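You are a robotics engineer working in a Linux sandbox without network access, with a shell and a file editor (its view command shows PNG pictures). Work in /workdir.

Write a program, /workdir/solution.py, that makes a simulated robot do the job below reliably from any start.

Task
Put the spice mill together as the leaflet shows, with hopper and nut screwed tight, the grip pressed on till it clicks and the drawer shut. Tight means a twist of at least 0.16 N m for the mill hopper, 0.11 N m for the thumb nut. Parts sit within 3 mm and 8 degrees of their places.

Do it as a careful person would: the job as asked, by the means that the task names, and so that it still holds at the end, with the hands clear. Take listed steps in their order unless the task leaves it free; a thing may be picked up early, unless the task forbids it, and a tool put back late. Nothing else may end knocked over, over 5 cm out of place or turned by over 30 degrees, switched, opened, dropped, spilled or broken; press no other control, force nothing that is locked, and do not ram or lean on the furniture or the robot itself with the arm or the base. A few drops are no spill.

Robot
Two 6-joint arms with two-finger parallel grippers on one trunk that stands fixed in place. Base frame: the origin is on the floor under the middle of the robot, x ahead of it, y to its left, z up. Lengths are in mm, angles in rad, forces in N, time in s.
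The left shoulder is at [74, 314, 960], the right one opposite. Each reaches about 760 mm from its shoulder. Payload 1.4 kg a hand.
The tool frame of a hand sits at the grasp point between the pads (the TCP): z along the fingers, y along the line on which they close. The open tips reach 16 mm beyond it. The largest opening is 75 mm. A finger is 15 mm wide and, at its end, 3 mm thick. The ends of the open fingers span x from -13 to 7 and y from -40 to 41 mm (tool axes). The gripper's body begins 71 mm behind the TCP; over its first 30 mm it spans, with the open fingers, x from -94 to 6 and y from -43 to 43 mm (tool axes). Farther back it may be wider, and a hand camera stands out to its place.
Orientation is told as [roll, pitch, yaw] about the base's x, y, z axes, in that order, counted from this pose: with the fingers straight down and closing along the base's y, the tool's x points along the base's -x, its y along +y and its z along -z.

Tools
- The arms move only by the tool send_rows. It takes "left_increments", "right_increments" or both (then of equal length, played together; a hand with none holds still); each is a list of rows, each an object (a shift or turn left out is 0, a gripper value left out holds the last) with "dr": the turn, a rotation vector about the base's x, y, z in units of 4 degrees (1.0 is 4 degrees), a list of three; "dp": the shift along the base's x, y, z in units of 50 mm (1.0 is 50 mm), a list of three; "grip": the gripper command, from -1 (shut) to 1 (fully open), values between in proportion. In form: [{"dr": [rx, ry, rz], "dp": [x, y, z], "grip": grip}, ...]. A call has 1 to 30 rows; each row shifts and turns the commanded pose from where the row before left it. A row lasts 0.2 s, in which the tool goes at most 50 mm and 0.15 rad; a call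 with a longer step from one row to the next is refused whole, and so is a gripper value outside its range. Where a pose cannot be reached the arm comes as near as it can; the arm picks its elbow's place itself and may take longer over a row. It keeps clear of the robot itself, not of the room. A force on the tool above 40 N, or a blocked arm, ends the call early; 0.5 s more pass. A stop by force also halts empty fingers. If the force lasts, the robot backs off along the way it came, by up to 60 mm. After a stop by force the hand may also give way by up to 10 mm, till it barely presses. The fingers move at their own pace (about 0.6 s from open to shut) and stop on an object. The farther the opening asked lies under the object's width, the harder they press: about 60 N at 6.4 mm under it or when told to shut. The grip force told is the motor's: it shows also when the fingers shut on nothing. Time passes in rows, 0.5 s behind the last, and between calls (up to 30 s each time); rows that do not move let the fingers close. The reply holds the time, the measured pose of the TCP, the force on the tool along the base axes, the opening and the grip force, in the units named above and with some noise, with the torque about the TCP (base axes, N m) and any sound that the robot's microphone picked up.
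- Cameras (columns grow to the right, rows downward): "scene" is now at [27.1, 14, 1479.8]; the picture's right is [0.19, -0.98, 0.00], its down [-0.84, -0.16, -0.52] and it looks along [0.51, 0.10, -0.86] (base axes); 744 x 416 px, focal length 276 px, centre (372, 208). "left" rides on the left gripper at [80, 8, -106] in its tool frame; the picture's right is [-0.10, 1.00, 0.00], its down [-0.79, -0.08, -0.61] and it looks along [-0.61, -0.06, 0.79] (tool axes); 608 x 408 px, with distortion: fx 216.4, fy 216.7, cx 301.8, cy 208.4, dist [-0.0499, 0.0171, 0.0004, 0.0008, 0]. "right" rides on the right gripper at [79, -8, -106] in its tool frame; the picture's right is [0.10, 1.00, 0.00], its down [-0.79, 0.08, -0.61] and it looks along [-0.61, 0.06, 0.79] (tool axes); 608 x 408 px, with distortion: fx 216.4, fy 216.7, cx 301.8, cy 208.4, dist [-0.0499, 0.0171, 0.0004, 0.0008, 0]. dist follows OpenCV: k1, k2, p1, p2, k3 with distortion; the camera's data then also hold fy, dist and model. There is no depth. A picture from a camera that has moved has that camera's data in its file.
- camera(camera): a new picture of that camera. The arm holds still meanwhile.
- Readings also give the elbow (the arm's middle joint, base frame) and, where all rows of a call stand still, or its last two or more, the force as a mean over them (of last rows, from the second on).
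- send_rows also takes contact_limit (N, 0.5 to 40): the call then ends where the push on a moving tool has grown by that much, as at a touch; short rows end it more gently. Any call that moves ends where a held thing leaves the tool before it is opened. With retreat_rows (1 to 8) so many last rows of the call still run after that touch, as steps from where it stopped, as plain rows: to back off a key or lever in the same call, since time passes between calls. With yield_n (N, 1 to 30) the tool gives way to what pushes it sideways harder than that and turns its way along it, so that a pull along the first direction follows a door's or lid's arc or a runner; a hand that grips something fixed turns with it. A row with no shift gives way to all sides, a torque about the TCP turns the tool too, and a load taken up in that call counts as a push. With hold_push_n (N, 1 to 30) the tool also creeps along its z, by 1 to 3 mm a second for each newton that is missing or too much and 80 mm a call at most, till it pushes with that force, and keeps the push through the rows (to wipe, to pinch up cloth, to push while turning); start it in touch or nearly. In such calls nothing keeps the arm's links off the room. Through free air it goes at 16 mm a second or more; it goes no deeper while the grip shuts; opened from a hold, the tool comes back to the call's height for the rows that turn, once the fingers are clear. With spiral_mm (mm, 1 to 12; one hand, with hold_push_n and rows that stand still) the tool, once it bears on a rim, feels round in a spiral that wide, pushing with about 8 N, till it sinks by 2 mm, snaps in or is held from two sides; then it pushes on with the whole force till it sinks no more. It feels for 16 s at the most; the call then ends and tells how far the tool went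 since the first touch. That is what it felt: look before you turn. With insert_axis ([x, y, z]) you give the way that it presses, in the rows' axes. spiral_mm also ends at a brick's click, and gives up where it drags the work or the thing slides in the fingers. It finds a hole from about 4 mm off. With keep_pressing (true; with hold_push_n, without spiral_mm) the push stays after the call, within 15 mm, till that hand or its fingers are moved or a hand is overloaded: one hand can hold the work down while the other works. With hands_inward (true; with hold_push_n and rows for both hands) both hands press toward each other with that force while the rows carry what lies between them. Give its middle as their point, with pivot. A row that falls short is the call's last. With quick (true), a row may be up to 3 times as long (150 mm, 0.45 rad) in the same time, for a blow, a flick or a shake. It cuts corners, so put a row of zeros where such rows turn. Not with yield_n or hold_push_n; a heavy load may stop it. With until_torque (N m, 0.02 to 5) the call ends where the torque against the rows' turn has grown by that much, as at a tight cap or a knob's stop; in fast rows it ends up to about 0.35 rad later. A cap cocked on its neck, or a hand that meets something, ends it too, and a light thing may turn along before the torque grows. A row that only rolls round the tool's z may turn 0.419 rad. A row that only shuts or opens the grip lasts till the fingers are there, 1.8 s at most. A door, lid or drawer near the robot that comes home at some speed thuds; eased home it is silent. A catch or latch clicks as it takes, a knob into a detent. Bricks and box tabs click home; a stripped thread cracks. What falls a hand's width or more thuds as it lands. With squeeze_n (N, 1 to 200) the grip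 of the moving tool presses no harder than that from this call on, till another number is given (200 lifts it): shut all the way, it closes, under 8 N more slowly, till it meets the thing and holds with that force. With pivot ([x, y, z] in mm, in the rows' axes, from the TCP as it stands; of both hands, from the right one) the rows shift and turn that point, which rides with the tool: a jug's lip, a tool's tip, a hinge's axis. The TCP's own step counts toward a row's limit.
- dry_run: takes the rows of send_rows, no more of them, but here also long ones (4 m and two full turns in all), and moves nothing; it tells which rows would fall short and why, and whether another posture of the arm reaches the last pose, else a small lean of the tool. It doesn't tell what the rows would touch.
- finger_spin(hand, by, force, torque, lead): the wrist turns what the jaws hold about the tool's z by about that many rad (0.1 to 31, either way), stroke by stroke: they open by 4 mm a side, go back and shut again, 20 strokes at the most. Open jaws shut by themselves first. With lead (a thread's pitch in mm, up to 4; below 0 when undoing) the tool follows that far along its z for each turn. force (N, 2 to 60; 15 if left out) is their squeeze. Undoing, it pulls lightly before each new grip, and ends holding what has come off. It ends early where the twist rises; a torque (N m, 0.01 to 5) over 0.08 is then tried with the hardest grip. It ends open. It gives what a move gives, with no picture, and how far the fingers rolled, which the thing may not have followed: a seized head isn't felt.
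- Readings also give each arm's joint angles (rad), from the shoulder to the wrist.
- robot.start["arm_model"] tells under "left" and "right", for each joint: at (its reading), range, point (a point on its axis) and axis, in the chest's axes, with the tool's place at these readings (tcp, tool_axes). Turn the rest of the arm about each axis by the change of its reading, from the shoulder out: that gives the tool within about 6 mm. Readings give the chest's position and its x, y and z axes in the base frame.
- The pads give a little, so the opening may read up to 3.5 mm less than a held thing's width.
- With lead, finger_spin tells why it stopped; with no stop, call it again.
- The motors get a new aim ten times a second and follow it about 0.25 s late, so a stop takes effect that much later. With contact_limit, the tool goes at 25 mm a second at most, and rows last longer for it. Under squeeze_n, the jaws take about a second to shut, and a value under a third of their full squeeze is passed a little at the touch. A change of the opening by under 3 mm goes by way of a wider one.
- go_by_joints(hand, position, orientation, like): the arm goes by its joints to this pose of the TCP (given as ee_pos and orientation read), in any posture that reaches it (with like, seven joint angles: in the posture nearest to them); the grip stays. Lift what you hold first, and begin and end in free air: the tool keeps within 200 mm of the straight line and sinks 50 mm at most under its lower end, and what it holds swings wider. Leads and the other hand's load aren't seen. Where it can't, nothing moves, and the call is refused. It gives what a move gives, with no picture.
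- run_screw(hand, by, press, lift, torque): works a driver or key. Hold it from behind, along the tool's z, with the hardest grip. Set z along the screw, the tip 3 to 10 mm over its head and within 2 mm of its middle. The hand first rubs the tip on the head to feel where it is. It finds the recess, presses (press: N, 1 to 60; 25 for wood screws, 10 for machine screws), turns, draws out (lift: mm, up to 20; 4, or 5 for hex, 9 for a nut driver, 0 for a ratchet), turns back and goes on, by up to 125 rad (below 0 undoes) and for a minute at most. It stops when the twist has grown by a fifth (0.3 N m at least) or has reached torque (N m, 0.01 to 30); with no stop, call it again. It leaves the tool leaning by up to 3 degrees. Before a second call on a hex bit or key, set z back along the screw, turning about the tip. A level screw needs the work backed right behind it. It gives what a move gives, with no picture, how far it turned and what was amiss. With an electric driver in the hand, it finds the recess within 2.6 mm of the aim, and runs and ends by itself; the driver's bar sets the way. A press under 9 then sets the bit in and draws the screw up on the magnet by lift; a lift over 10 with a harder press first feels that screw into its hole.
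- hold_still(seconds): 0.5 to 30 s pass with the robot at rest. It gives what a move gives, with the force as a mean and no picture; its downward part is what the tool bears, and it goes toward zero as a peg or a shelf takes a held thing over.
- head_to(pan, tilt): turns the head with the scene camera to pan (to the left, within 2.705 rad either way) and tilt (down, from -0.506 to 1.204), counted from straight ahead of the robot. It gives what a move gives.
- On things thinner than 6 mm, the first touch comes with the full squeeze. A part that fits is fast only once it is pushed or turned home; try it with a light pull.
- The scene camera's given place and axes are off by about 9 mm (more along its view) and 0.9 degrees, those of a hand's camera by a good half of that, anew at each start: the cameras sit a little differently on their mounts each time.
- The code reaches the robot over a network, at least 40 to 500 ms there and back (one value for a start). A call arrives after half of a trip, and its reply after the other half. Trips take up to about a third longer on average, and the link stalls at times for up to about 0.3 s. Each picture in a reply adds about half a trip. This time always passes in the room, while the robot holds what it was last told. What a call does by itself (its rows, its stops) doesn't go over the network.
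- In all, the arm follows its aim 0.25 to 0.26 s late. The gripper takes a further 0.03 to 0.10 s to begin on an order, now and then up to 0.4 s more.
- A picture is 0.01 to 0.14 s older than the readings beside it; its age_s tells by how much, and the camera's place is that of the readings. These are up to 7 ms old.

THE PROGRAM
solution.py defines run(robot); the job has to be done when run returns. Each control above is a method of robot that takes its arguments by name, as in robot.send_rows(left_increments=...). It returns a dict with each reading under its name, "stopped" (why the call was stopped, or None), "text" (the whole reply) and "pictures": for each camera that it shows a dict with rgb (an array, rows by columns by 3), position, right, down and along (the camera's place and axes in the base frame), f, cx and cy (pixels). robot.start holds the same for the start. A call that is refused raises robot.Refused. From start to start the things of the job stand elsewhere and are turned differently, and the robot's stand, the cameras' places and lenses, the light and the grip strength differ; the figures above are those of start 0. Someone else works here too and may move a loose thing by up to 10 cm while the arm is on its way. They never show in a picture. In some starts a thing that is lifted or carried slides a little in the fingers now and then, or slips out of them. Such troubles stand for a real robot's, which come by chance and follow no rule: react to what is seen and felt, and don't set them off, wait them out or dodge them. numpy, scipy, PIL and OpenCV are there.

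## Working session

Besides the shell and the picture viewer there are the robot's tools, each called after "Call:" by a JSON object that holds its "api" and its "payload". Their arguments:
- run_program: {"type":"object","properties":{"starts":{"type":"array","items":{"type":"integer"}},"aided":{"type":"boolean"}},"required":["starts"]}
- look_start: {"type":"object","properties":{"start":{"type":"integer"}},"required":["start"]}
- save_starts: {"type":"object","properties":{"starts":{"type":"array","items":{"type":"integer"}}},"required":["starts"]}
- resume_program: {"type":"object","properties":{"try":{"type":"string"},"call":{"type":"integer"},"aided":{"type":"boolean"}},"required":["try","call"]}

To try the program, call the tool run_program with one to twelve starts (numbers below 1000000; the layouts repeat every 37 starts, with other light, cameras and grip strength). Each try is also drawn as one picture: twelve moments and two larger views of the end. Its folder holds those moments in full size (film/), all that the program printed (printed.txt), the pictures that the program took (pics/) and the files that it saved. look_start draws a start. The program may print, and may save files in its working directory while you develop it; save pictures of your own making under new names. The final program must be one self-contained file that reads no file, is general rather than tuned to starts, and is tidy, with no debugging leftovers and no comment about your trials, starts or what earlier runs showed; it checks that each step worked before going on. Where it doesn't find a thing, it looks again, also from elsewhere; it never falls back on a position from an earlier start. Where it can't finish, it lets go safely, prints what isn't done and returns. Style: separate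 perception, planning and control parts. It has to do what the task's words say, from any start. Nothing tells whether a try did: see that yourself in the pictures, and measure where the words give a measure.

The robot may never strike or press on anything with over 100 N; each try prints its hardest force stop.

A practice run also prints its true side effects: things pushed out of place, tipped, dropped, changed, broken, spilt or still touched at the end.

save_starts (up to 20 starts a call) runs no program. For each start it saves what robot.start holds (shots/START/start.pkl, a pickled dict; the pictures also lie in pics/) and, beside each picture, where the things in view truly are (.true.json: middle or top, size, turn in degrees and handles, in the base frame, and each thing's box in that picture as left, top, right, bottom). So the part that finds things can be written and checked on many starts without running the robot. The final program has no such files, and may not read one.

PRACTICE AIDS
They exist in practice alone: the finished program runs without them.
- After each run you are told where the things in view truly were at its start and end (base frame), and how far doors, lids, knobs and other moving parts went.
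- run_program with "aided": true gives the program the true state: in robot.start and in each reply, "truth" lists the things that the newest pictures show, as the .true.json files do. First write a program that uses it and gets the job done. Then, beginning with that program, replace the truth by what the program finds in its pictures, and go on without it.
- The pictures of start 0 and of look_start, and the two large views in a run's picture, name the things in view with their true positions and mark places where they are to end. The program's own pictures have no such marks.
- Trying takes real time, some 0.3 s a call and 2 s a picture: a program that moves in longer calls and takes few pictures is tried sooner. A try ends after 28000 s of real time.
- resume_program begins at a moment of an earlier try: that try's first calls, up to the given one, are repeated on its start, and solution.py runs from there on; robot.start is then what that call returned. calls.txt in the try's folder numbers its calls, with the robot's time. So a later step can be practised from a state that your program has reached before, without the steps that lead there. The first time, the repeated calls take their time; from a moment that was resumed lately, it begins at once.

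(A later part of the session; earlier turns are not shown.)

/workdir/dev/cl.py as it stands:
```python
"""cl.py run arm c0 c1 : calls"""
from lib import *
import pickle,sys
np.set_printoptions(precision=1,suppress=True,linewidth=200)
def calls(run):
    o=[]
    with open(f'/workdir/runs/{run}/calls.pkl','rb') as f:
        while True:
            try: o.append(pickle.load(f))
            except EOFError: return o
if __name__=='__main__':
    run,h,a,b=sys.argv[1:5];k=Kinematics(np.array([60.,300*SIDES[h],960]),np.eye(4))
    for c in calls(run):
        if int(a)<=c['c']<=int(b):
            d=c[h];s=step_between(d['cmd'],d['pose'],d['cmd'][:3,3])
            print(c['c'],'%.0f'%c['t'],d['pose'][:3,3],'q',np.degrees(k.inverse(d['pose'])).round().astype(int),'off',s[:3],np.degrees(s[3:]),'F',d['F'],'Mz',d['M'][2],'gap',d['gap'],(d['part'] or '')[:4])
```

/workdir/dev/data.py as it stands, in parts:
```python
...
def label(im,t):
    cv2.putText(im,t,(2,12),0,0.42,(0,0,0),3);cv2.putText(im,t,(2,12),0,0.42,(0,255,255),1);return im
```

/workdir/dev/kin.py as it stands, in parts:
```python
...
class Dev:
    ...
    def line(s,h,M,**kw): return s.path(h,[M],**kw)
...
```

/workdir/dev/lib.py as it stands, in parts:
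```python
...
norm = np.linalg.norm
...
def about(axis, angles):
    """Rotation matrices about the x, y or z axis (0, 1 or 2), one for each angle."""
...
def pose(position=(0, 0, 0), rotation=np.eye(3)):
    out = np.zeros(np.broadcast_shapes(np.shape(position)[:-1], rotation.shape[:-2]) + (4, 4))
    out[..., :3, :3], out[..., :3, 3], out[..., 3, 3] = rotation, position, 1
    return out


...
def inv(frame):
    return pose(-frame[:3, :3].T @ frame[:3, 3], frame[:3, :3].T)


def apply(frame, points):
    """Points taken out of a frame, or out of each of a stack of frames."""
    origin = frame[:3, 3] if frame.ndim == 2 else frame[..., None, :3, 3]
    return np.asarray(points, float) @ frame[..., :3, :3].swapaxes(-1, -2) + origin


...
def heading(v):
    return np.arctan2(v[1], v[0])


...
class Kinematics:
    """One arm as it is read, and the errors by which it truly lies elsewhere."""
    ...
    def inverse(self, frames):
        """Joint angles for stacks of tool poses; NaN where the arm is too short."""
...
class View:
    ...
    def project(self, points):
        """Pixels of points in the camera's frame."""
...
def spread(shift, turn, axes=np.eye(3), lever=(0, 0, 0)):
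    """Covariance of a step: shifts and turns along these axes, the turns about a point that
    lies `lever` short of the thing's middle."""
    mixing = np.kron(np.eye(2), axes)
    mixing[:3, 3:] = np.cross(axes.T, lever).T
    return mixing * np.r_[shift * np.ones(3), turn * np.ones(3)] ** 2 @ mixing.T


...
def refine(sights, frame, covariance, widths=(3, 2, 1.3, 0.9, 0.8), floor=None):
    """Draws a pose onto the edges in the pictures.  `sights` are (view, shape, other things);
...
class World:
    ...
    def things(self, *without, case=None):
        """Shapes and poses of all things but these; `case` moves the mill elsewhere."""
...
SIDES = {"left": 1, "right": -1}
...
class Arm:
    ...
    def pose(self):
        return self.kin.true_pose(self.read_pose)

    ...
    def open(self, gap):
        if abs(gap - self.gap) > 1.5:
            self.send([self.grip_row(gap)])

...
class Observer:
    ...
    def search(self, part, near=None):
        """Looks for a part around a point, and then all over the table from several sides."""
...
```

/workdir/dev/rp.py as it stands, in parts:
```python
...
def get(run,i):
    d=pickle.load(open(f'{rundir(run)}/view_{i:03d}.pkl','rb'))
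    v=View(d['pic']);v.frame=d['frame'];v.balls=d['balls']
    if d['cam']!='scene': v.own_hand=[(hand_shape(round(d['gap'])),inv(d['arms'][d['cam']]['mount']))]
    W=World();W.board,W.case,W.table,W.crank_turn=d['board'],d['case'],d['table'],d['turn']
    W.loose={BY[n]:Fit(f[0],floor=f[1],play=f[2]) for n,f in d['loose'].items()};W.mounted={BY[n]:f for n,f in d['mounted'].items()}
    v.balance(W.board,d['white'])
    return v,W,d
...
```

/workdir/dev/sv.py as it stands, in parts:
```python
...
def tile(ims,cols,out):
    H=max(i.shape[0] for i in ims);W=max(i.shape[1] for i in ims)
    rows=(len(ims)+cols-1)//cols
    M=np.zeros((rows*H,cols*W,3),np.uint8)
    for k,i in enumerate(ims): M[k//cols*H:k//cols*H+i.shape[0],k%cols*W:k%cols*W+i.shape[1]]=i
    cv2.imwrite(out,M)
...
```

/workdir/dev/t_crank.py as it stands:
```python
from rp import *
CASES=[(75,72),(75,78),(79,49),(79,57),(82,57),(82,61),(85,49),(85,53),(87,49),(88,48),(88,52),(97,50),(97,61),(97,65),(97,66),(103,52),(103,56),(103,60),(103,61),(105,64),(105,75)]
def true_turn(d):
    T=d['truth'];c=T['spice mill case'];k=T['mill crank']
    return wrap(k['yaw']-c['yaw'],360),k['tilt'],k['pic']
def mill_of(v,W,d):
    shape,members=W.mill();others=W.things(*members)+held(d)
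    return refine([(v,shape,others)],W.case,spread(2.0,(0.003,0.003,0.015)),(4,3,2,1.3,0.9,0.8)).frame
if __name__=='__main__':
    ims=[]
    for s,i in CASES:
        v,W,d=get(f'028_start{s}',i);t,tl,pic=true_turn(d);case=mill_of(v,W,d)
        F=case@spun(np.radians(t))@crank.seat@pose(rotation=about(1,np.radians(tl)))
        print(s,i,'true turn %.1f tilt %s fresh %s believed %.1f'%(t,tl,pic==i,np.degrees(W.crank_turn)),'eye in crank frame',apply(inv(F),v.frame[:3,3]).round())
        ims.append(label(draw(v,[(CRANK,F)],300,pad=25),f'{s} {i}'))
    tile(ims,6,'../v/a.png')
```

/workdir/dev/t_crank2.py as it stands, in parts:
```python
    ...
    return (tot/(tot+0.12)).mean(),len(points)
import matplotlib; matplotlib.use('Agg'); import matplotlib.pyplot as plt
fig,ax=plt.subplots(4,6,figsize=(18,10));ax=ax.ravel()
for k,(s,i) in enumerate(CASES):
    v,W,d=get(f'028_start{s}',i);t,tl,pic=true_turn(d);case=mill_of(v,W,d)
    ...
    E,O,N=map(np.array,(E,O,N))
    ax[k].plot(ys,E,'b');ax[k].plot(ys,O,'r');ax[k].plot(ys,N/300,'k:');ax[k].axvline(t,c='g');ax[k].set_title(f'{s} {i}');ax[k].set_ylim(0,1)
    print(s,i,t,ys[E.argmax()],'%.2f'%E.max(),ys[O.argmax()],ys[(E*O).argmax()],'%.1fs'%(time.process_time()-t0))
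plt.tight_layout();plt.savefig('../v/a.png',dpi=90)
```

```bash
cd /workdir/dev && python3 - <<'EOF'
s=open('t_crank2.py').read()
s=s.replace("import matplotlib; matplotlib.use('Agg'); import matplotlib.pyplot as plt\nfig,ax=plt.subplots(4,6,figsize=(18,10));ax=ax.ravel()\n","ims=[]\n")
i=s.index("    ax[k].plot");j=s.index("    print(s,i,t")
s=s[:i]+"""    im=np.full((200,280,3),255,np.uint8)
    for C,col in ((E,(0,0,255)),(O,(255,0,0)),(N/300,(150,150,150))): cv2.polylines(im,[np.c_[(ys+60)*280/120,200-200*C].astype(np.int32)],False,col,1)
    cv2.line(im,(int((t+60)*280/120),0),(int((t+60)*280/120),200),(0,160,0));cv2.rectangle(im,(0,0),(279,199),(0,0,0));ims.append(label(im,f'{s} {i}'))
"""+s[j:]
s=s.replace("plt.tight_layout();plt.savefig('../v/a.png',dpi=90)","tile(ims,6,'../v/a.png')")
open('t_crank2.py','w').write(s)
EOF
python3 t_crank2.py
```

```text
75 72 -7.0 -6 0.69 -6 -6 0.9s
75 78 -7.0 -6 0.73 -9 -6 0.7s
79 49 15.0 15 0.75 18 18 0.8s
79 57 15.0 15 0.75 18 15 0.8s
82 57 -7.0 -6 0.79 -6 -6 0.9s
82 61 -6.0 -6 0.74 -6 -6 0.7s
85 49 12.0 15 0.71 6 15 0.8s
85 53 13.0 15 0.74 9 15 0.7s
87 49 -8.0 -6 0.70 -9 -6 0.9s
88 48 -1.0 0 0.80 0 0 0.9s
88 52 -1.0 0 0.78 3 0 0.9s
97 50 -6.0 -18 0.74 -6 -6 0.8s
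97 61 -6.0 -6 0.75 -6 -6 0.8s
97 65 -22.0 -24 0.77 -21 -24 1.3s
97 66 -22.0 -24 0.79 -21 -21 1.2s
103 52 -4.0 -3 0.74 -3 -3 0.8s
103 56 -4.0 -3 0.75 -3 -3 0.7s
103 60 -21.0 -21 0.83 -18 -21 0.8s
103 61 -21.0 -21 0.81 -18 -21 0.8s
105 64 -9.0 -3 0.77 -6 -6 0.8s
105 75 -9.0 -9 0.75 -42 -9 0.7s
```

View /workdir/v/a.png

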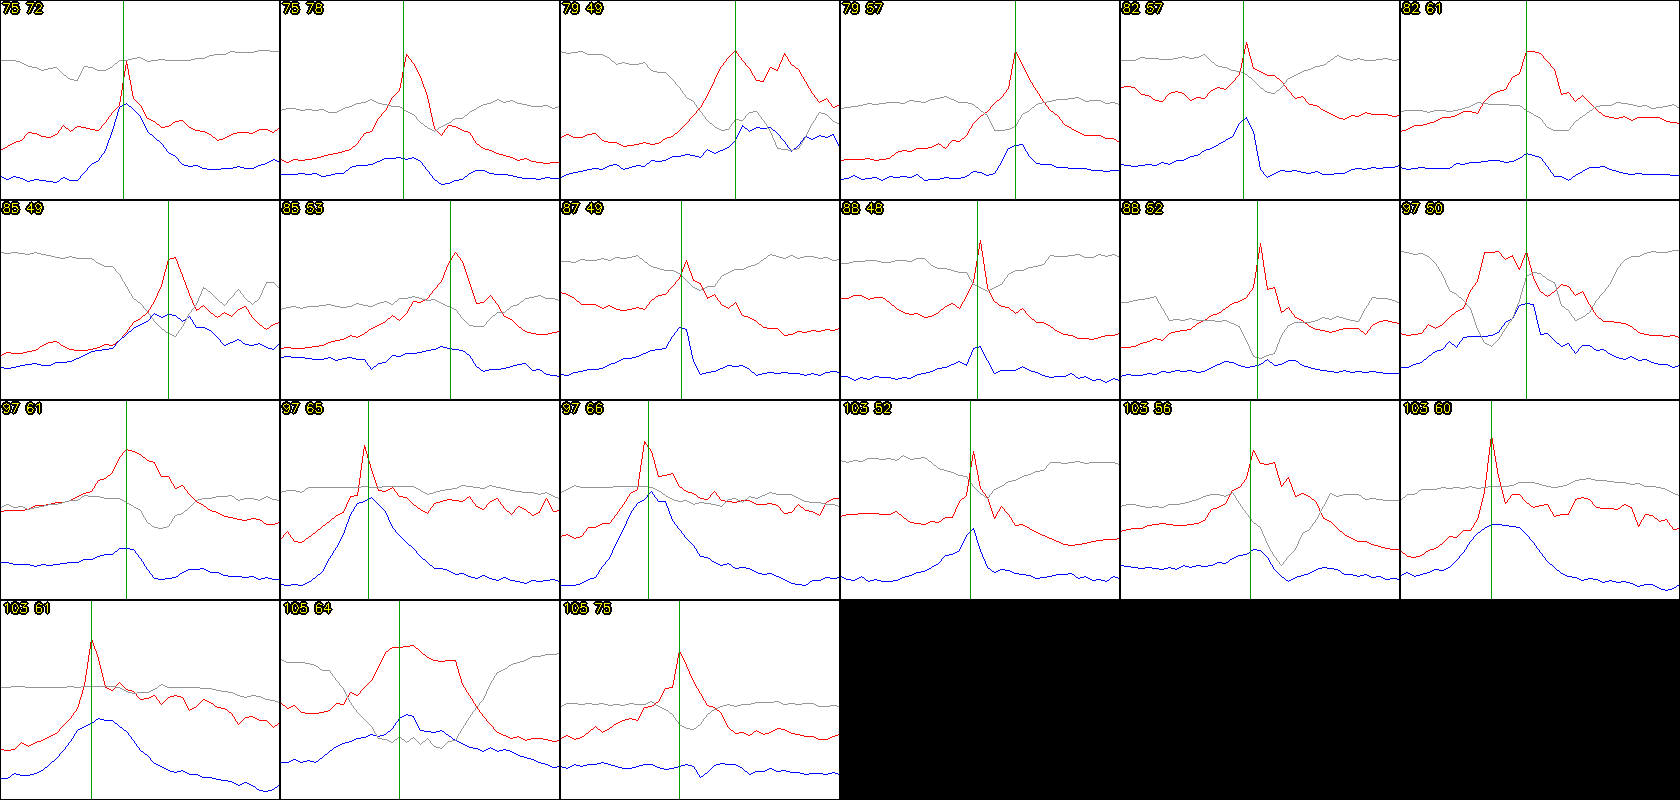

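```bash
cd /workdir && grep -h "spindle" runs/028_start*/log.txt | grep -E "close|find|VERIFY" | cut -c3-150; echo; for s in 75 77 79 82 85 87 88 97 99 103 105; do grep -E "knob|pushed|drawer out" runs/028_start$s/log.txt | cut -c3-150 | sed "s/^/$s /"; done; grep -h "mill in scene" runs/028_start{79,82,97}/log.txt | cut -c3-100 | head -24
```

```text
 290s c175 #34 close spindle 0.49 (0.75) at [493. 295. 814.] tilt 0 |true err [ 2.  -0.3  0.3] tilt 0
 308s c190 #36 VERIFY spindle 0.44 off [0.6 1.  0.3] tilt 0.2 |true foot 68.0 (seat 68.3) tilt 0
 269s c133 #36 close spindle 0.51 (0.77) at [551. 294. 814.] tilt 0 |true err [0.  0.7 0.3] tilt 0
 300s c163 #40 VERIFY spindle 0.39 off [-0.   0.4  0.3] tilt 0.5 |true foot 68.0 (seat 68.3) tilt 0
 245s c134 #32 close spindle 0.35 (0.44) at [514. 333. 813.] tilt 0 |true err [-14.3   0.9  -0.6] tilt 0
 248s c137 #33 find spindle 0.43 (0.37) at [556. 189. 762.] tilt 97 |true err [  27.8 -144.   -52.2] tilt 0
 251s c139 #34 find spindle 0.48 (0.68) at [534. 337. 810.] tilt 0 |true err [ 5.2  4.2 -4.4] tilt 0
 254s c141 #35 find spindle 0.49 (0.58) at [532. 337. 809.] tilt 0 |true err [ 4.   4.8 -4.6] tilt 0
 259s c144 #36 find spindle 0.41 (0.34) at [533. 330. 808.] tilt 0 |true err [ 4.6 -2.5 -5.6] tilt 0
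 263s c146 #37 find spindle 0.43 (0.63) at [532. 329. 811.] tilt 0 |true err [ 2.7 -3.7 -2.9] tilt 0
 267s c148 #38 find spindle 0.59 (0.69) at [536. 334. 810.] tilt 0 |true err [ 7.1  1.6 -3.6] tilt 0
 277s c154 #40 close spindle 0.44 (0.65) at [536. 333. 810.] tilt 0 |true err [ 6.3  0.  -3.8] tilt 0
 294s c171 #43 VERIFY spindle 0.31 off [ 0.2  2.  -0.6] tilt 0.8 |true foot 68.0 (seat 68.3) tilt 0
 241s c97 #25 close spindle 0.48 (0.74) at [558. 223. 815.] tilt 0 |true err [ 0.8 -1.3  1. ] tilt 0
 267s c114 #27 VERIFY spindle 0.38 off [0.9 0.5 0.3] tilt 0.3 |true foot 68.0 (seat 68.3) tilt 0
 288s c136 #31 close spindle 0.49 (0.74) at [555. 159. 815.] tilt 0 |true err [-0.1  0.1  0.6] tilt 0
 311s c153 #33 VERIFY spindle 0.40 off [1.  0.4 0.4] tilt 0.5 |true foot 68.0 (seat 68.3) tilt 0
 211s c108 #26 close spindle 0.53 (0.79) at [552. 298. 815.] tilt 1 |true err [-0.5  4.5  1. ] tilt 0
 229s c123 #28 VERIFY spindle 0.39 off [ 0.5 -0.3  0.4] tilt 0.4 |true foot 68.0 (seat 68.3) tilt 0
 226s c108 #28 close spindle 0.50 (0.74) at [522. 194. 814.] tilt 0 |true err [ 0.9 -1.4  0.3] tilt 0
 245s c124 #30 VERIFY spindle 0.35 off [0.6 1.4 0.3] tilt 0.4 |true foot 68.0 (seat 68.3) tilt 0
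 216s c98 #25 close spindle 0.50 (0.69) at [550. 153. 814.] tilt 0 |true err [-1.6  2.8 -0.2] tilt 0
 237s c115 #27 VERIFY spindle 0.38 off [1.3 0.8 0.2] tilt 0.8 |true foot 68.0 (seat 68.3) tilt 0
 237s c107 #28 close spindle 0.44 (0.67) at [518. 334. 814.] tilt 0 |true err [ 2.3 -0.2  0.2] tilt 0
 262s c128 #31 VERIFY spindle 0.38 off [-0.2  0.6  0.3] tilt 0.2 |true foot 68.0 (seat 68.3) tilt 0
 265s c138 #31 close spindle 0.37 (0.61) at [622. 159. 815.] tilt 0 |true err [-0.5  2.9  1.2] tilt 0
 268s c141 #32 find spindle 0.48 (0.62) at [627. 155. 811.] tilt 0 |true err [ 4.6 -1.5 -3.3] tilt 0
 271s c143 #33 find spindle 0.52 (0.66) at [627. 160. 810.] tilt 0 |true err [ 4.6  3.2 -4.4] tilt 0
 274s c145 #34 find spindle 0.47 (0.53) at [634. 159. 810.] tilt 0 |true err [11.9  2.2 -4. ] tilt 0
 276s c147 #35 find spindle 0.39 (0.49) at [ 667. -407.  760.] tilt 93 |true err [  44.8 -563.8  -53.5] tilt 0
 280s c149 #36 find spindle 0.57 (0.63) at [627. 154. 810.] tilt 0 |true err [ 4.3 -2.1 -3.9] tilt 0
 292s c155 #38 close spindle 0.36 (0.52) at [627. 158. 811.] tilt 0 |true err [ 4.5  1.7 -2.7] tilt 0
 295s c158 #39 find spindle 0.48 (0.63) at [629. 155. 811.] tilt 0 |true err [ 6.1 -1.7 -3.3] tilt 0
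 298s c160 #40 find spindle 0.52 (0.61) at [628. 160. 811.] tilt 0 |true err [ 5.   4.  -3.3] tilt 0
 301s c162 #41 find spindle 0.49 (0.58) at [630. 159. 811.] tilt 0 |true err [ 7.3  2.5 -3.4] tilt 0
 304s c164 #42 find spindle 0.42 (0.52) at [ 638. -475.  762.] tilt 95 |true err [  15.3 -631.6  -52.3] tilt 0
 308s c166 #43 find spindle 0.57 (0.63) at [628. 153. 810.] tilt 0 |true err [ 5.1 -3.  -4.4] tilt 0
 320s c172 #45 close spindle 0.36 (0.53) at [626. 156. 811.] tilt 0 |true err [ 3.4 -0.7 -2.9] tilt 0
 323s c175 #46 find spindle 0.48 (0.65) at [629. 154. 810.] tilt 0 |true err [ 6.2 -2.1 -3.8] tilt 0
 326s c177 #47 find spindle 0.52 (0.62) at [627. 160. 810.] tilt 0 |true err [ 4.9  4.1 -3.7] tilt 0
 329s c179 #48 find spindle 0.51 (0.62) at [626. 159. 811.] tilt 0 |true err [ 3.3  2.4 -2.9] tilt 0
 332s c181 #49 find spindle 0.35 (0.41) at [ 641. -518.  810.] tilt 0 |true err [  18.7 -674.7   -4.5] tilt 0
 336s c183 #50 find spindle 0.59 (0.67) at [626. 155. 812.] tilt 0 |true err [ 3.2 -1.8 -2.3] tilt 0
 348s c189 #52 close spindle 0.40 (0.55) at [627. 157. 811.] tilt 0 |true err [ 4.1  0.8 -2.9] tilt 0
 377s c218 #56 VERIFY spindle 0.36 off [0.2 0.8 0.5] tilt 0.8 |true foot 68.0 (seat 68.3) tilt 0

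75  162s c76 #21 drawer out 49.8 way 8 F [-0.7, -0.1, -0.6]
75  170s c82 #22 knob left gap 34 p45 left 0: seen 0.60 [  -0.2 -103.2   13.1], thought out 49.8
75  178s c87 #22 pushed: out 11.6 F [-18.4, 1.9, 18.9]
75  184s c93 #23 knob left gap 34 p45 left 0: seen 0.55 [  1.3 -73.7  12.1], thought out 11.6
75  191s c98 #23 pushed: out -1.0 F [-10.2, 0.4, 8.8]
77  267s c121 #42 drawer out 65.4 way 7 F [-1.4, 0.3, 0.5]
77  283s c129 #43 knob right gap 34 p0 left 0: seen 0.54 [   1.9 -118.6   10.9], thought out 65.4
77  294s c140 #44 knob right gap 34 p0 left 0: seen 0.57 [  -1.7 -117.5   11.4], thought out 65.4
77  304s c151 #45 knob right gap 34 p0 left 0: seen 0.54 [  -4.1 -111.7    5.6], thought out 65.4
79  161s c58 #18 drawer out 51.4 way 8 F [-4.2, -6.5, 0.5]
79  180s c65 #19 knob left gap 34 p45 left 0: seen 0.70 [   0.1 -105.2   10.9], thought out 51.4
79  190s c70 #19 pushed: out 2.2 F [-7.4, 0.9, 5.1]
82  219s c97 #24 drawer out 36.4 way 9 F [-1.6, -1.5, -0.3]
82  227s c103 #25 knob right gap 34 p45 left 0: seen 0.66 [ -0.9 -90.7  13. ], thought out 36.4
82  236s c108 #25 pushed: out 0.3 F [-9.5, -2.2, 5.1]
85  139s c58 #18 drawer out 61.7 way 7 F [3.4, 2.8, -1.2]
85  143s c63 #19 knob right gap 72 p15 left 46: seen 0.70 [  -2.  -115.5   10. ], thought out 61.7
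85  153s c71 #19 pushed: out 50.8 F [4.9, 2.7, -0.2]
85  162s c77 #20 knob right gap 0 p30 left 0: seen 0.64 [  -1.2 -105.5   12.4], thought out 50.8
85  170s c81 #20 pushed: out 2.1 F [3.3, -0.3, -0.4]
87  155s c64 #21 drawer out 36.6 way 9 F [-2.0, -2.3, 1.1]
87  172s c72 #22 knob left gap 34 p45 left 0: seen 0.64 [  0.2 -88.   13. ], thought out 36.6
87  181s c79 #22 pushed: out -0.3 F [-10.9, 3.7, 7.4]
88  144s c58 #18 drawer out 51.1 way 8 F [-1.0, 1.7, -0.5]
88  160s c65 #19 knob right gap 34 p45 left 0: seen 0.69 [  -0.3 -102.7   12.5], thought out 51.1
88  169s c70 #19 pushed: out -0.5 F [-7.5, -2.8, 5.5]
97  166s c66 #21 drawer out 50.5 way 8 F [-1.5, -2.9, -0.6]
97  183s c73 #22 knob left gap 34 p45 left 0: seen 0.69 [   1.6 -103.6   12.6], thought out 50.5
97  192s c78 #22 pushed: out 1.3 F [-13.6, 1.6, 11.8]
99  195s c95 #24 drawer out 37.8 way 9 F [-3.0, 1.6, -0.1]
99  211s c102 #25 knob right gap 34 p45 left 0: seen 0.67 [ -0.7 -91.3  13. ], thought out 37.8
99  219s c107 #25 pushed: out 1.5 F [-8.4, -1.7, 4.2]
103  147s c60 #19 drawer out 50.2 way 8 F [-0.7, 0.6, 0.2]
103  164s c68 #20 knob right gap 34 p-15 left 0: seen 0.63 [  -1.9 -101.9   14.2], thought out 50.2
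103  173s c73 #20 pushed: out -1.5 F [-2.6, 3.9, 0.8]
105  174s c78 #21 drawer out 50.1 way 8 F [-0.8, 0.4, -2.0]
105  181s c84 #22 knob left gap 34 p45 left 0: seen 0.68 [   0.5 -101.3   12.3], thought out 50.1
105  190s c90 #22 pushed: out 1.5 F [-10.5, 0.9, 7.8]
 107s c45 #16 mill in scene 0.80 [-0.5 -0.1 -0.1] -0.4
 200s c75 #20 mill in scene 0.79 [ 0.  -0.  -0.1] 0.1
 233s c93 #24 mill in scene 0.77 [ 1.5  0.1 -2. ] 0.1
 272s c116 #28 mill in scene 0.77 [ 1.8  0.1 -2. ] 0.0
 448s c199 #34 mill in scene 0.76 [ 1.1 -0.2 -0. ] -0.3
 492s c223 #38 mill in scene 0.78 [ 1.  -0.1 -0. ] -0.3
 532s c244 #42 mill in scene 0.77 [-0.2 -0.2  2. ] -0.2
 569s c262 #45 mill in scene 0.77 [ 2.4  0.1 -1.9] -0.2
 637s c296 #50 mill in scene 0.76 [ 1.1 -0.2  0.1] -0.4
 667s c313 #53 mill in scene 0.77 [ 1.1 -0.2  0.1] -0.3
 740s c351 #59 mill in scene 0.75 [ 2.5 -0.2 -1.9] -0.4
 838s c412 #67 mill in scene 0.76 [ 0.7 -3.6  2.5] 2.0
 916s c452 #74 mill in scene 0.76 [ 1.  -0.6  2.1] -0.2
 101s c45 #16 mill in scene 0.78 [-0.3  0.2 -0.2] 0.3
 152s c61 #19 mill in scene 0.77 [ 1.   0.1 -2.2] -0.1
 183s c79 #22 mill in scene 0.77 [ 0.8  0.1 -2.2] -0.1
 246s c113 #26 mill in scene 0.76 [ 0.3  0.  -0.3] 0.0
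 280s c132 #30 mill in scene 0.75 [ 0.5  0.1 -0.3] -0.1
 316s c155 #34 mill in scene 0.76 [ 0.8  0.1 -0.2] -0.1
 543s c270 #41 mill in scene 0.76 [ 3.8  1.1 -2. ] 0.3
 585s c295 #45 mill in scene 0.77 [ 2.5  1.1 -0.1] -0.0
 598s c300 #47 mill in scene 0.76 [ 2.4  1.1 -0.1] 0.1
 639s c325 #51 mill in scene 0.77 [ 3.8  1.1 -2.1] 0.2
 676s c342 #54 mill in scene 0.77 [ 3.6  1.2 -2. ] 0.2
```

```bash
cd /workdir/dev && cat > t_sag.py <<'EOF'
from cl import *
import glob
np.set_printoptions(precision=2,suppress=True,linewidth=200)
for s in (75,79,82,85,87,97,99,103,105):
    C=calls(f'028_start{s}');out={}
    for h in SIDES:
        k=Kinematics(np.array([60.,300*SIDES[h],960]),np.eye(4));rows=[];prev=None
        for c in C:
            d=c[h]
            if prev is not None and norm(prev['cmd'][:3,3]-d['cmd'][:3,3])>60:
                rows.append(np.r_[np.degrees(k.inverse(d['cmd'])-k.inverse(d['pose'])),(d['cmd']-d['pose'])[:3,3]])
            prev=d
        rows=np.array(rows);rows=rows[np.isfinite(rows).all(1)]
        print(s,h,len(rows),'min',np.percentile(rows,3,axis=0),'max',np.percentile(rows,97,axis=0))
EOF
python3 t_sag.py
```

```text
75 left 84 min [-0.36 -0.71 -1.36 -1.34 -0.77 -0.84 -1.65 -1.44 -3.18] max [0.59 0.85 0.8  0.76 0.53 0.43 5.33 3.12 6.48]
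75 right 17 min [-0.46 -0.7  -1.37 -0.47 -0.36 -0.3  -3.21 -2.33 -2.72] max [0.14 0.87 0.82 1.51 0.56 0.98 1.82 2.57 6.55]
79 left 59 min [ -0.55  -2.08  -1.81  -2.8   -2.55  -0.92  -2.79 -11.04  -3.21] max [ 0.45  1.15  0.78  1.61  0.51  0.49  7.21  2.13 16.52]
79 right 30 min [-0.81 -2.43 -0.58 -1.6  -0.64 -0.37 -7.98 -2.62 -3.49] max [0.46 0.66 3.11 0.62 0.31 1.41 1.39 3.79 5.05]
82 left 56 min [-0.36 -0.87 -1.66 -0.7  -0.98 -1.05 -3.26 -3.07 -3.  ] max [0.68 0.99 0.93 1.38 0.5  0.57 4.14 4.07 8.54]
82 right 45 min [-0.76 -1.63 -0.99 -1.45 -0.41 -0.75 -7.21 -2.47 -3.63] max [0.55 0.56 1.85 0.58 0.65 1.04 3.18 4.53 9.43]
85 left 35 min [-0.43 -1.06 -1.52 -0.49 -0.54 -1.02 -3.22 -3.49 -3.24] max [ 0.27  0.92  0.83  0.89  0.44  0.32  3.79  1.1  10.08]
85 right 47 min [ -0.7   -0.78  -1.06  -1.09  -0.51  -0.86 -11.56  -4.64  -6.45] max [0.79 0.95 1.03 1.55 1.09 0.71 2.22 5.08 3.72]
87 left 45 min [-0.46 -0.8  -1.67 -1.1  -0.5  -0.99 -4.15 -4.21 -3.6 ] max [0.65 0.86 0.67 0.89 0.48 0.36 6.1  2.86 7.54]
87 right 28 min [-0.58 -0.69 -1.19 -0.47 -0.58 -0.41 -3.74 -0.38 -3.19] max [0.54 0.71 1.05 0.87 0.78 0.75 3.   5.09 5.65]
97 left 53 min [-0.23 -0.54 -1.07 -0.86 -0.64 -0.71 -2.6  -1.83 -2.29] max [0.5  0.65 0.31 0.73 0.35 0.28 3.71 1.46 6.1 ]
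97 right 27 min [-0.34 -0.6  -2.16 -0.8  -0.62 -0.27 -2.64 -1.13 -2.53] max [0.34 1.32 0.6  1.43 0.46 0.75 2.27 3.13 6.19]
99 left 54 min [-0.27 -1.19 -1.82 -2.54 -0.76 -0.67 -3.28 -4.1  -4.47] max [ 0.66  1.13  1.28  0.78  0.68  0.54  6.8   1.99 22.29]
99 right 28 min [ -2.75 -14.01  -3.5   -8.48 -25.96 -21.05 -33.95  -7.45  -2.82] max [ 1.72  1.96 20.99  1.64  0.56  0.45  5.13  4.13 25.66]
103 left 46 min [-0.45 -0.75 -1.09 -0.85 -0.5  -1.04 -3.47 -2.67 -2.84] max [0.33 0.64 0.53 0.72 0.49 0.45 3.47 1.57 5.15]
103 right 25 min [-0.52 -0.4  -3.03 -0.72 -0.43 -1.08 -2.07 -1.01 -2.02] max [0.9  1.36 0.39 2.07 0.78 0.58 5.85 6.05 4.43]
105 left 62 min [ -3.14  -0.82  -1.88  -1.48  -0.87  -1.01 -80.23  -4.33 -56.57] max [ 0.42  5.03  1.29 13.87  3.47  3.88  7.34 10.5  10.05]
105 right 23 min [-0.33 -0.94 -1.11 -0.46 -0.74 -0.82 -2.64 -0.92 -3.58] max [0.78 0.68 0.46 0.72 0.57 0.42 2.29 3.73 5.54]
```

```bash
cd /workdir/dev && cat > t_x.py <<'EOF'
from rp import *
ims=[]
for s in (75,77,79,82,85,87,88,97,99,103,105):
    for i in range(14,22):
        v,W,d=get(f'028_start{s}',i)
        if d['cam']=='scene': break
    print(s,i,W.table,W.board[:3,3],np.degrees(heading(W.board[:3,0])))
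    im=np.ascontiguousarray(v.rgb.astype(np.uint8))
    (x0,y0),(x1,y1)=W.table
    P=np.array([[x0,y0],[x1,y0],[x1,y1],[x0,y1],[x0,y0]])
    pts=np.vstack([np.linspace(a,b,40) for a,b in zip(P,P[1:])]);pts=np.c_[pts,np.full(len(pts),-12)]
    for p in v.project(apply(inv(v.frame)@W.board,pts)): cv2.circle(im,tuple(int(t) for t in p),1,(0,255,0),-1)
    ims.append(label(im,str(s)))
tile(ims[:6],2,'../v/a.png')
EOF
python3 t_x.py; grep -v '^[23]' ../runs/028_start77/log.txt | cut -c3-170 | sed -n 10,60p
```

```text
75 15 (array([-194., -464.]), array([237., 552.])) [424.97 172.6  752.  ] -0.15500391214631348
77 15 (array([-402., -464.]), array([237., 552.])) [357.91  96.03 752.  ] -0.2220780750719667
79 15 (array([-198., -460.]), array([237., 552.])) [464.99  64.08 752.  ] 0.014206027362810127
82 15 (array([-194., -464.]), array([237., 552.])) [463.95  -0.7  752.  ] 0.12532678475622866
85 15 (array([-194., -552.]), array([237., 552.])) [460.68 133.91 752.  ] 0.2552610818963287
87 15 (array([-194., -464.]), array([237., 552.])) [430.38  33.78 752.  ] 0.6412267873676626
88 15 (array([-194., -464.]), array([237., 552.])) [459.96 -10.87 752.  ] 0.07541416760563403
97 15 (array([-194., -464.]), array([237., 552.])) [425.06 172.74 752.  ] 0.353335648546681
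99 15 (array([-198., -552.]), array([237., 552.])) [530.99  -3.51 752.  ] 0.3032553158282013
103 15 (array([-402., -460.]), array([237., 552.])) [399.05 136.48 752.  ] -0.20208091572613404
105 15 (array([-194., -464.]), array([237., 552.])) [458.35 131.28 752.  ] 0.0008519436498043584
  97s c45 #15 find ring burr 0.73 (0.82) at [254. 405. 764.] tilt 0 |true err [-0.9  2.3 -0. ] tilt 0
  97s c46 #16 MOVE drawer left mount hold (0, 10, 26) pitch 15>15 gap 74 cost 2.5 to [256. 108. 763.]
 126s c49 #17 close drawer 0.74 (0.71) at [304. -11. 777.] tilt 0 |true err [ 0.3 -4.3  2.6] tilt 0 dyaw -0.4
 131s c52 #17 picked gap 56.4 miss [-0.3  0.4  1.6]
 136s c54 #17 STOP stopped in row 8 (left hand): the held thing left the tool; the commanded pose is now the measured one heard None
 136s c54 #17 SETBACK the drawer slipped out of the fingers
 141s c59 #18 find drawer 0.43 (0.36) at [213.  47. 771.] tilt 0 |true err [  3.9 -44.  -42.5] tilt 64 dyaw 76.4
 145s c62 #19 find drawer 0.56 (0.49) at [ 236. -469.  761.] tilt 0 |true err [  27.  -559.4  -51.8] tilt 64 dyaw 119.5
 152s c64 #20 MOVE drawer right ASIDE hold (0, 10, 26) pitch -15>-15 gap 74 cost 6.4 to [ 267. -114.  752.]
 157s c66 #21 close drawer 0.32 (0.31) at [ 237. -470.  762.] tilt 0 |true err [  27.9 -560.1  -50.6] tilt 63 dyaw 118.5
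 157s c66 #21 RIVAL drawer 0.54 (0.41) at [ 269. -552.  762.] tilt 0 |true err [  59.3 -642.7  -50.9] tilt 63 dyaw 130.8
 162s c69 #22 find drawer NONE
 166s c72 #23 find drawer NONE
 170s c74 #24 find drawer 0.48 (0.43) at [185. 152. 762.] tilt 0 |true err [-24.5  61.5 -50.9] tilt 63 dyaw -11.1
 175s c76 #25 find drawer 0.58 (0.46) at [ 332. -413.  766.] tilt 0 |true err [ 122.3 -503.6  -47.5] tilt 63 dyaw -153.8
 181s c78 #26 MOVE drawer right ASIDE hold (0, 10, 26) pitch 30>30 gap 74 cost 5.2 to [ 320. -115.  752.]
 187s c80 #27 close drawer 0.32 (0.25) at [ 332. -412.  764.] tilt 0 |true err [ 121.9 -502.8  -48.7] tilt 62 dyaw -155.1
 187s c80 #27 RIVAL drawer 0.42 (0.36) at [ 291. -460.  762.] tilt 0 |true err [  81.  -550.4  -51.4] tilt 62 dyaw 84.5
 191s c82 #28 find drawer NONE
 193s c84 #29 find drawer NONE
 196s c86 #30 find drawer 0.63 (0.67) at [ 95. 942. 762.] tilt 0 |true err [-115.8  851.9  -51.1] tilt 62 dyaw -55.6
 202s c88 #31 MOVE drawer left ASIDE hold (0, 10, 26) pitch 45>45 gap 74 cost 7.1 to [268.  27. 752.]
 209s c90 #32 close drawer 0.43 (0.30) at [ 95. 943. 762.] tilt 0 |true err [-115.6  851.4  -50.7] tilt 61 dyaw -56.9
 211s c92 #33 find drawer NONE
 214s c94 #34 find drawer NONE
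 219s c96 #35 find drawer 0.38 (0.36) at [152. 776. 762.] tilt 0 |true err [-58.3 684.2 -50.5] tilt 60 dyaw -67.8
 223s c98 #36 find drawer 0.38 (0.36) at [152. 776. 762.] tilt 0 |true err [-58.3 684.2 -50.5] tilt 59 dyaw -68.8
 228s c101 #37 find drawer NONE
 232s c104 #38 find drawer 0.54 (0.53) at [ 313. -406.  762.] tilt 0 |true err [  85.5 -503.2  -12.1] tilt 0 dyaw 18.0
 238s c107 #39 find drawer 0.81 (0.77) at [228.  95. 775.] tilt 0 |true err [ 0.  -2.4  1. ] tilt 0 dyaw -0.6
 245s c109 #40 MOVE drawer left mount hold (0, 10, 26) pitch 0>0 gap 74 cost 4.8 to [256. 108. 763.]
 251s c111 #41 close drawer 0.56 (0.59) at [228.  94. 775.] tilt 0 |true err [ 0.  -3.7  1. ] tilt 0 dyaw -0.5
 257s c115 #41 picked gap 55.9 miss [ 0.6 -1.   0.4]
 260s c119 #42 held 0.73 [0.5 0.6 0.1] [ 0.1 -0.   0.1]; wide 0.73 [0.5 0.7 0.1] [ 0.2 -0.   0. ] |true err [ 1.8 -3.5  1.9] tilt 0 dyaw 0.0 own tilt 0.3
 260s c119 #42 mill 0.73 [-0.1 -2.7  1.3] [-0.02  0.    0.26]
 267s c121 #42 drawer out 65.4 way 7 F [-1.4, 0.3, 0.5]
 283s c129 #43 mill 0.79 [ 1.  -0.5  1.8] [-0.04  0.21  0.06]
 283s c129 #43 knob right gap 34 p0 left 0: seen 0.54 [   1.9 -118.6   10.9], thought out 65.4
 289s c135 #43 SETBACK the fingers met something on their way down
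 294s c140 #44 mill 0.75 [ 1.1 -0.9  1.4] [-0.03  0.16 -0.06]
 294s c140 #44 knob right gap 34 p0 left 0: seen 0.57 [  -1.7 -117.5   11.4], thought out 65.4
 300s c146 #44 SETBACK the fingers met something on their way down
 304s c151 #45 mill 0.42 [-0.4  0.2 -1. ] [-0.02  0.01 -0.18]
 304s c151 #45 mill 0.52 [-5.5  0.5 -1.2] [-0.04 -0.09 -0.1 ]
 304s c151 #45 knob right gap 34 p0 left 0: seen 0.54 [  -4.1 -111.7    5.6], thought out 65.4
 308s c155 #45 STOP stopped in row 1 (right hand): the arm was blocked (hand on something outside); the commanded pose is now the measured one heard None
 308s c155 #45 SETBACK the right arm stopped: stopped in row 1 (right hand): the arm was blocked (hand on something outside); the commanded pose is now the measured one
 308s c155 #45 ABORT setbacks
 317s c158 #45 END cpu 65 rss 264
```

View /workdir/v/a.png

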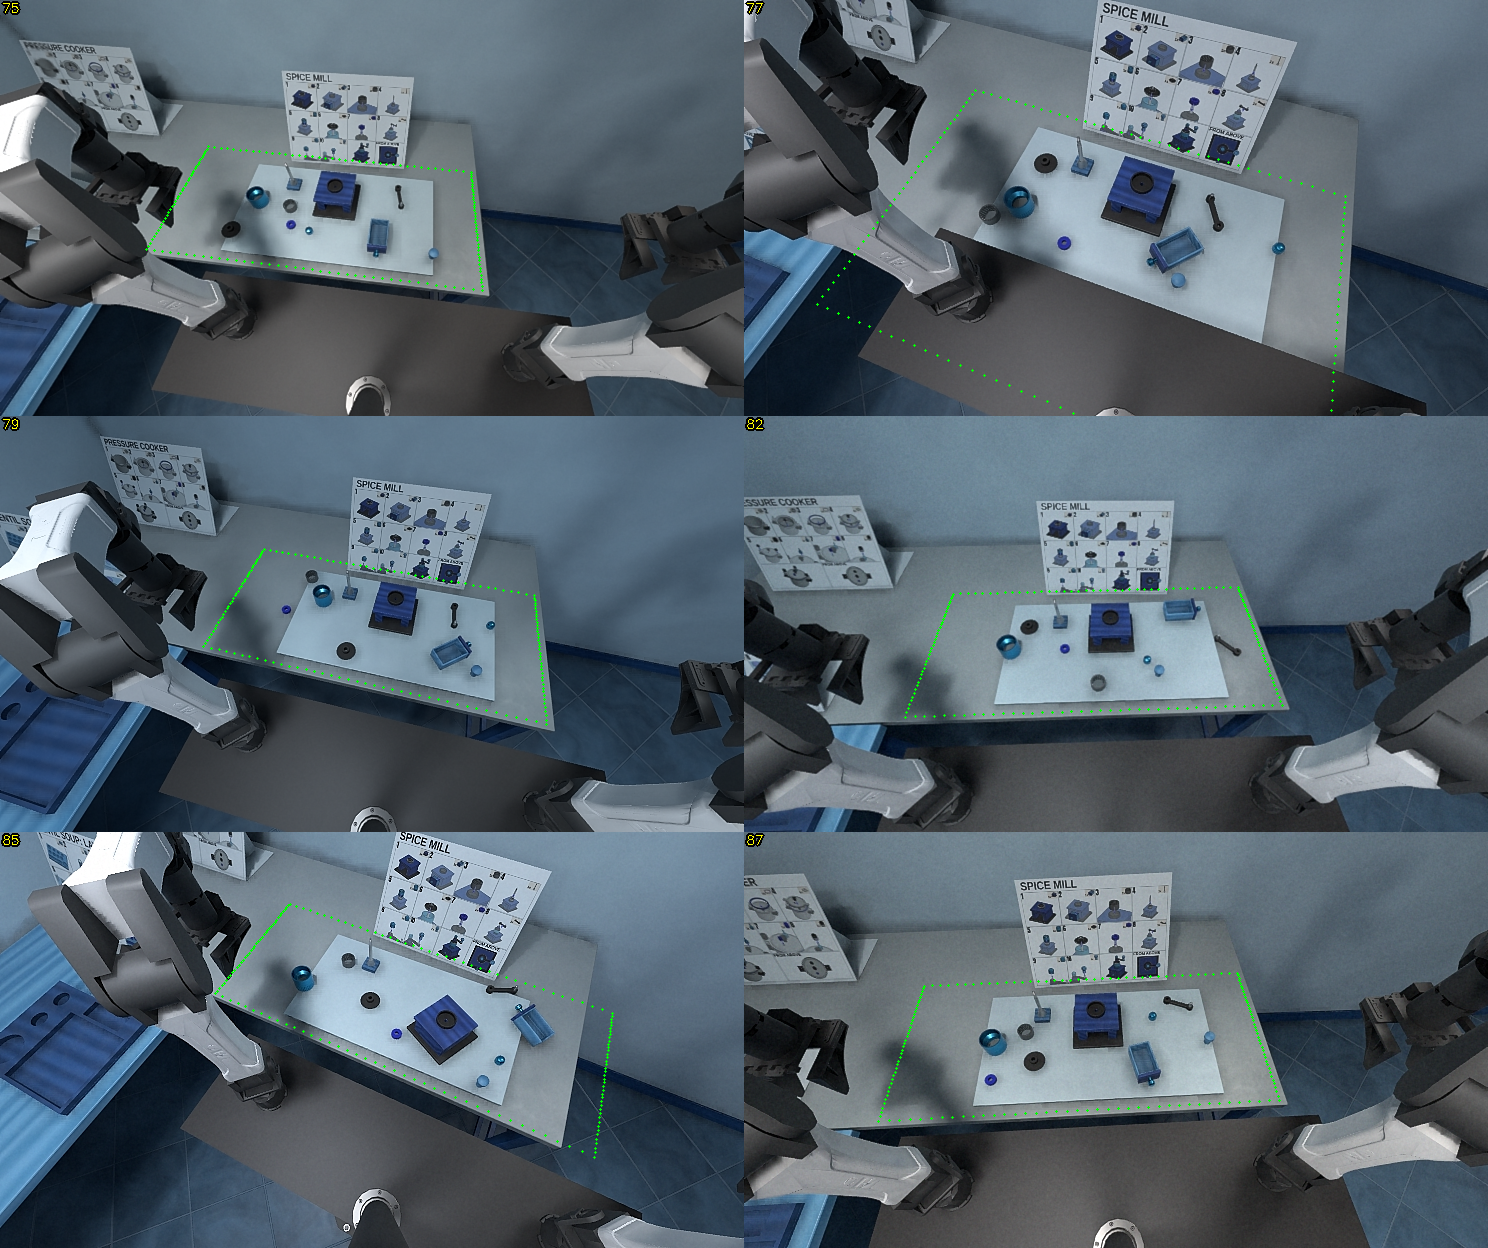

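```bash
cd /workdir/dev && cat > t_x.py <<'EOF'
from rp import *
import re
for part in (ring,hopper):
  flip=pose(2*part.shape.middle,about(0,np.pi))
  for s in (75,79,82,85,87,88,97,103,105):
    L=open(f'../runs/028_start{s}/log.txt').read().splitlines();out=[]
    for l in L:
        m=re.search(r'#(\d+) (close %s|held)'%part.name,l)
        if not m: continue
        v,W,d=get(f'028_start{s}',int(m[1]))
        if m[2]=='held':
            a=d['arms'][d['cam']]
            if a['part']!=part.name: continue
            F=a['pose']@inv(a['grasp']);others=W.things()
        else: F=W.loose[part].frame;others=W.things(part)
        f=refine([(v,part.shape,others)],F,spread(2,0.02))
        g=refine([(v,part.shape,others)],f.frame@flip,spread(1,0.01),(2,1.3,0.9,0.8))
        out.append('%s %.2f/%.2f'%(m[2][:1],f.support,g.support))
    print(part.name,s,out)
EOF
python3 t_x.py; grep -h VERIFY ../runs/028_start*/log.txt | cut -c3-150 | awk '{print $5,$6,$7}' | sort | tr '\n' ';'
```

```text
ring burr 75 ['c 0.40/0.34', 'c 0.68/0.54', 'h 0.66/0.54']
ring burr 79 ['c 0.77/0.67', 'h 0.80/0.65']
ring burr 82 ['c 0.77/0.71', 'h 0.73/0.66', 'c 0.76/0.73', 'h 0.72/0.61']
ring burr 85 ['c 0.81/0.67', 'h 0.72/0.58']
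ring burr 87 ['c 0.78/0.66', 'h 0.72/0.57']
ring burr 88 ['c 0.77/0.66', 'h 0.76/0.60']
ring burr 97 ['c 0.79/0.69', 'h 0.75/0.59']
ring burr 103 ['c 0.76/0.62', 'h 0.77/0.61', 'h 0.75/0.56', 'h 0.73/0.51', 'h 0.73/0.50', 'h 0.73/0.50', 'h 0.74/0.50', 'h 0.73/0.51', 'h 0.71/0.48', 'h 0.71/0.48']
ring burr 105 ['c 0.69/0.53', 'c 0.42/0.45', 'c 0.68/0.56', 'c 0.39/0.43', 'c 0.71/0.56', 'h 0.75/0.60']
hopper 75 ['c 0.33/0.37', 'c 0.65/0.55', 'h 0.64/0.50']
hopper 79 ['c 0.68/0.54', 'h 0.77/0.76', 'h 0.83/0.84', 'h 0.82/0.83']
hopper 82 ['c 0.68/0.56', 'h 0.80/0.81', 'h 0.76/0.76', 'h 0.76/0.76', 'h 0.81/0.78']
hopper 85 ['c 0.71/0.59', 'h 0.73/0.60']
hopper 87 ['c 0.69/0.58', 'h 0.76/0.76']
hopper 88 ['c 0.68/0.54', 'h 0.74/0.74', 'h 0.80/0.81', 'h 0.81/0.81']
hopper 97 ['c 0.73/0.63', 'h 0.72/0.62']
hopper 103 ['c 0.80/0.69', 'h 0.72/0.58']
hopper 105 ['c 0.69/0.56', 'h 0.81/0.82', 'h 0.75/0.76', 'h 0.74/0.74']
collar 0.58 off;collar 0.63 off;collar 0.64 off;collar 0.67 off;collar 0.70 off;collar 0.71 off;collar 0.71 off;collar 0.73 off;collar 0.79 off;cover 0.69 off;cover 0.73 off;cover 0.73 off;cover 0.74 off;cover 0.76 off;cover 0.77 off;cover 0.77 off;cover 0.78 off;cover 0.78 off;crank 0.30 off;crank 0.36 off;crank 0.38 off;crank 0.39 off;crank 0.41 off;crank 0.43 off;crank 0.45 off;crank 0.48 off;crank 0.51 off;grip 0.78 off;grip 0.80 off;hopper 0.53 off;hopper 0.55 off;hopper 0.57 off;hopper 0.60 off;hopper 0.67 off;hopper 0.72 off;hopper 0.74 off;hopper 0.74 off;hopper 0.74 off;ring burr 0.42;ring burr 0.45;ring burr 0.46;ring burr 0.48;ring burr 0.51;ring burr 0.51;ring burr 0.51;ring burr 0.52;ring burr 0.53;ring burr 0.65;spindle 0.31 off;spindle 0.35 off;spindle 0.36 off;spindle 0.38 off;spindle 0.38 off;spindle 0.38 off;spindle 0.39 off;spindle 0.39 off;spindle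 0.40 off;spindle 0.44 off;thumb nut 0.79;thumb nut 0.82;
```

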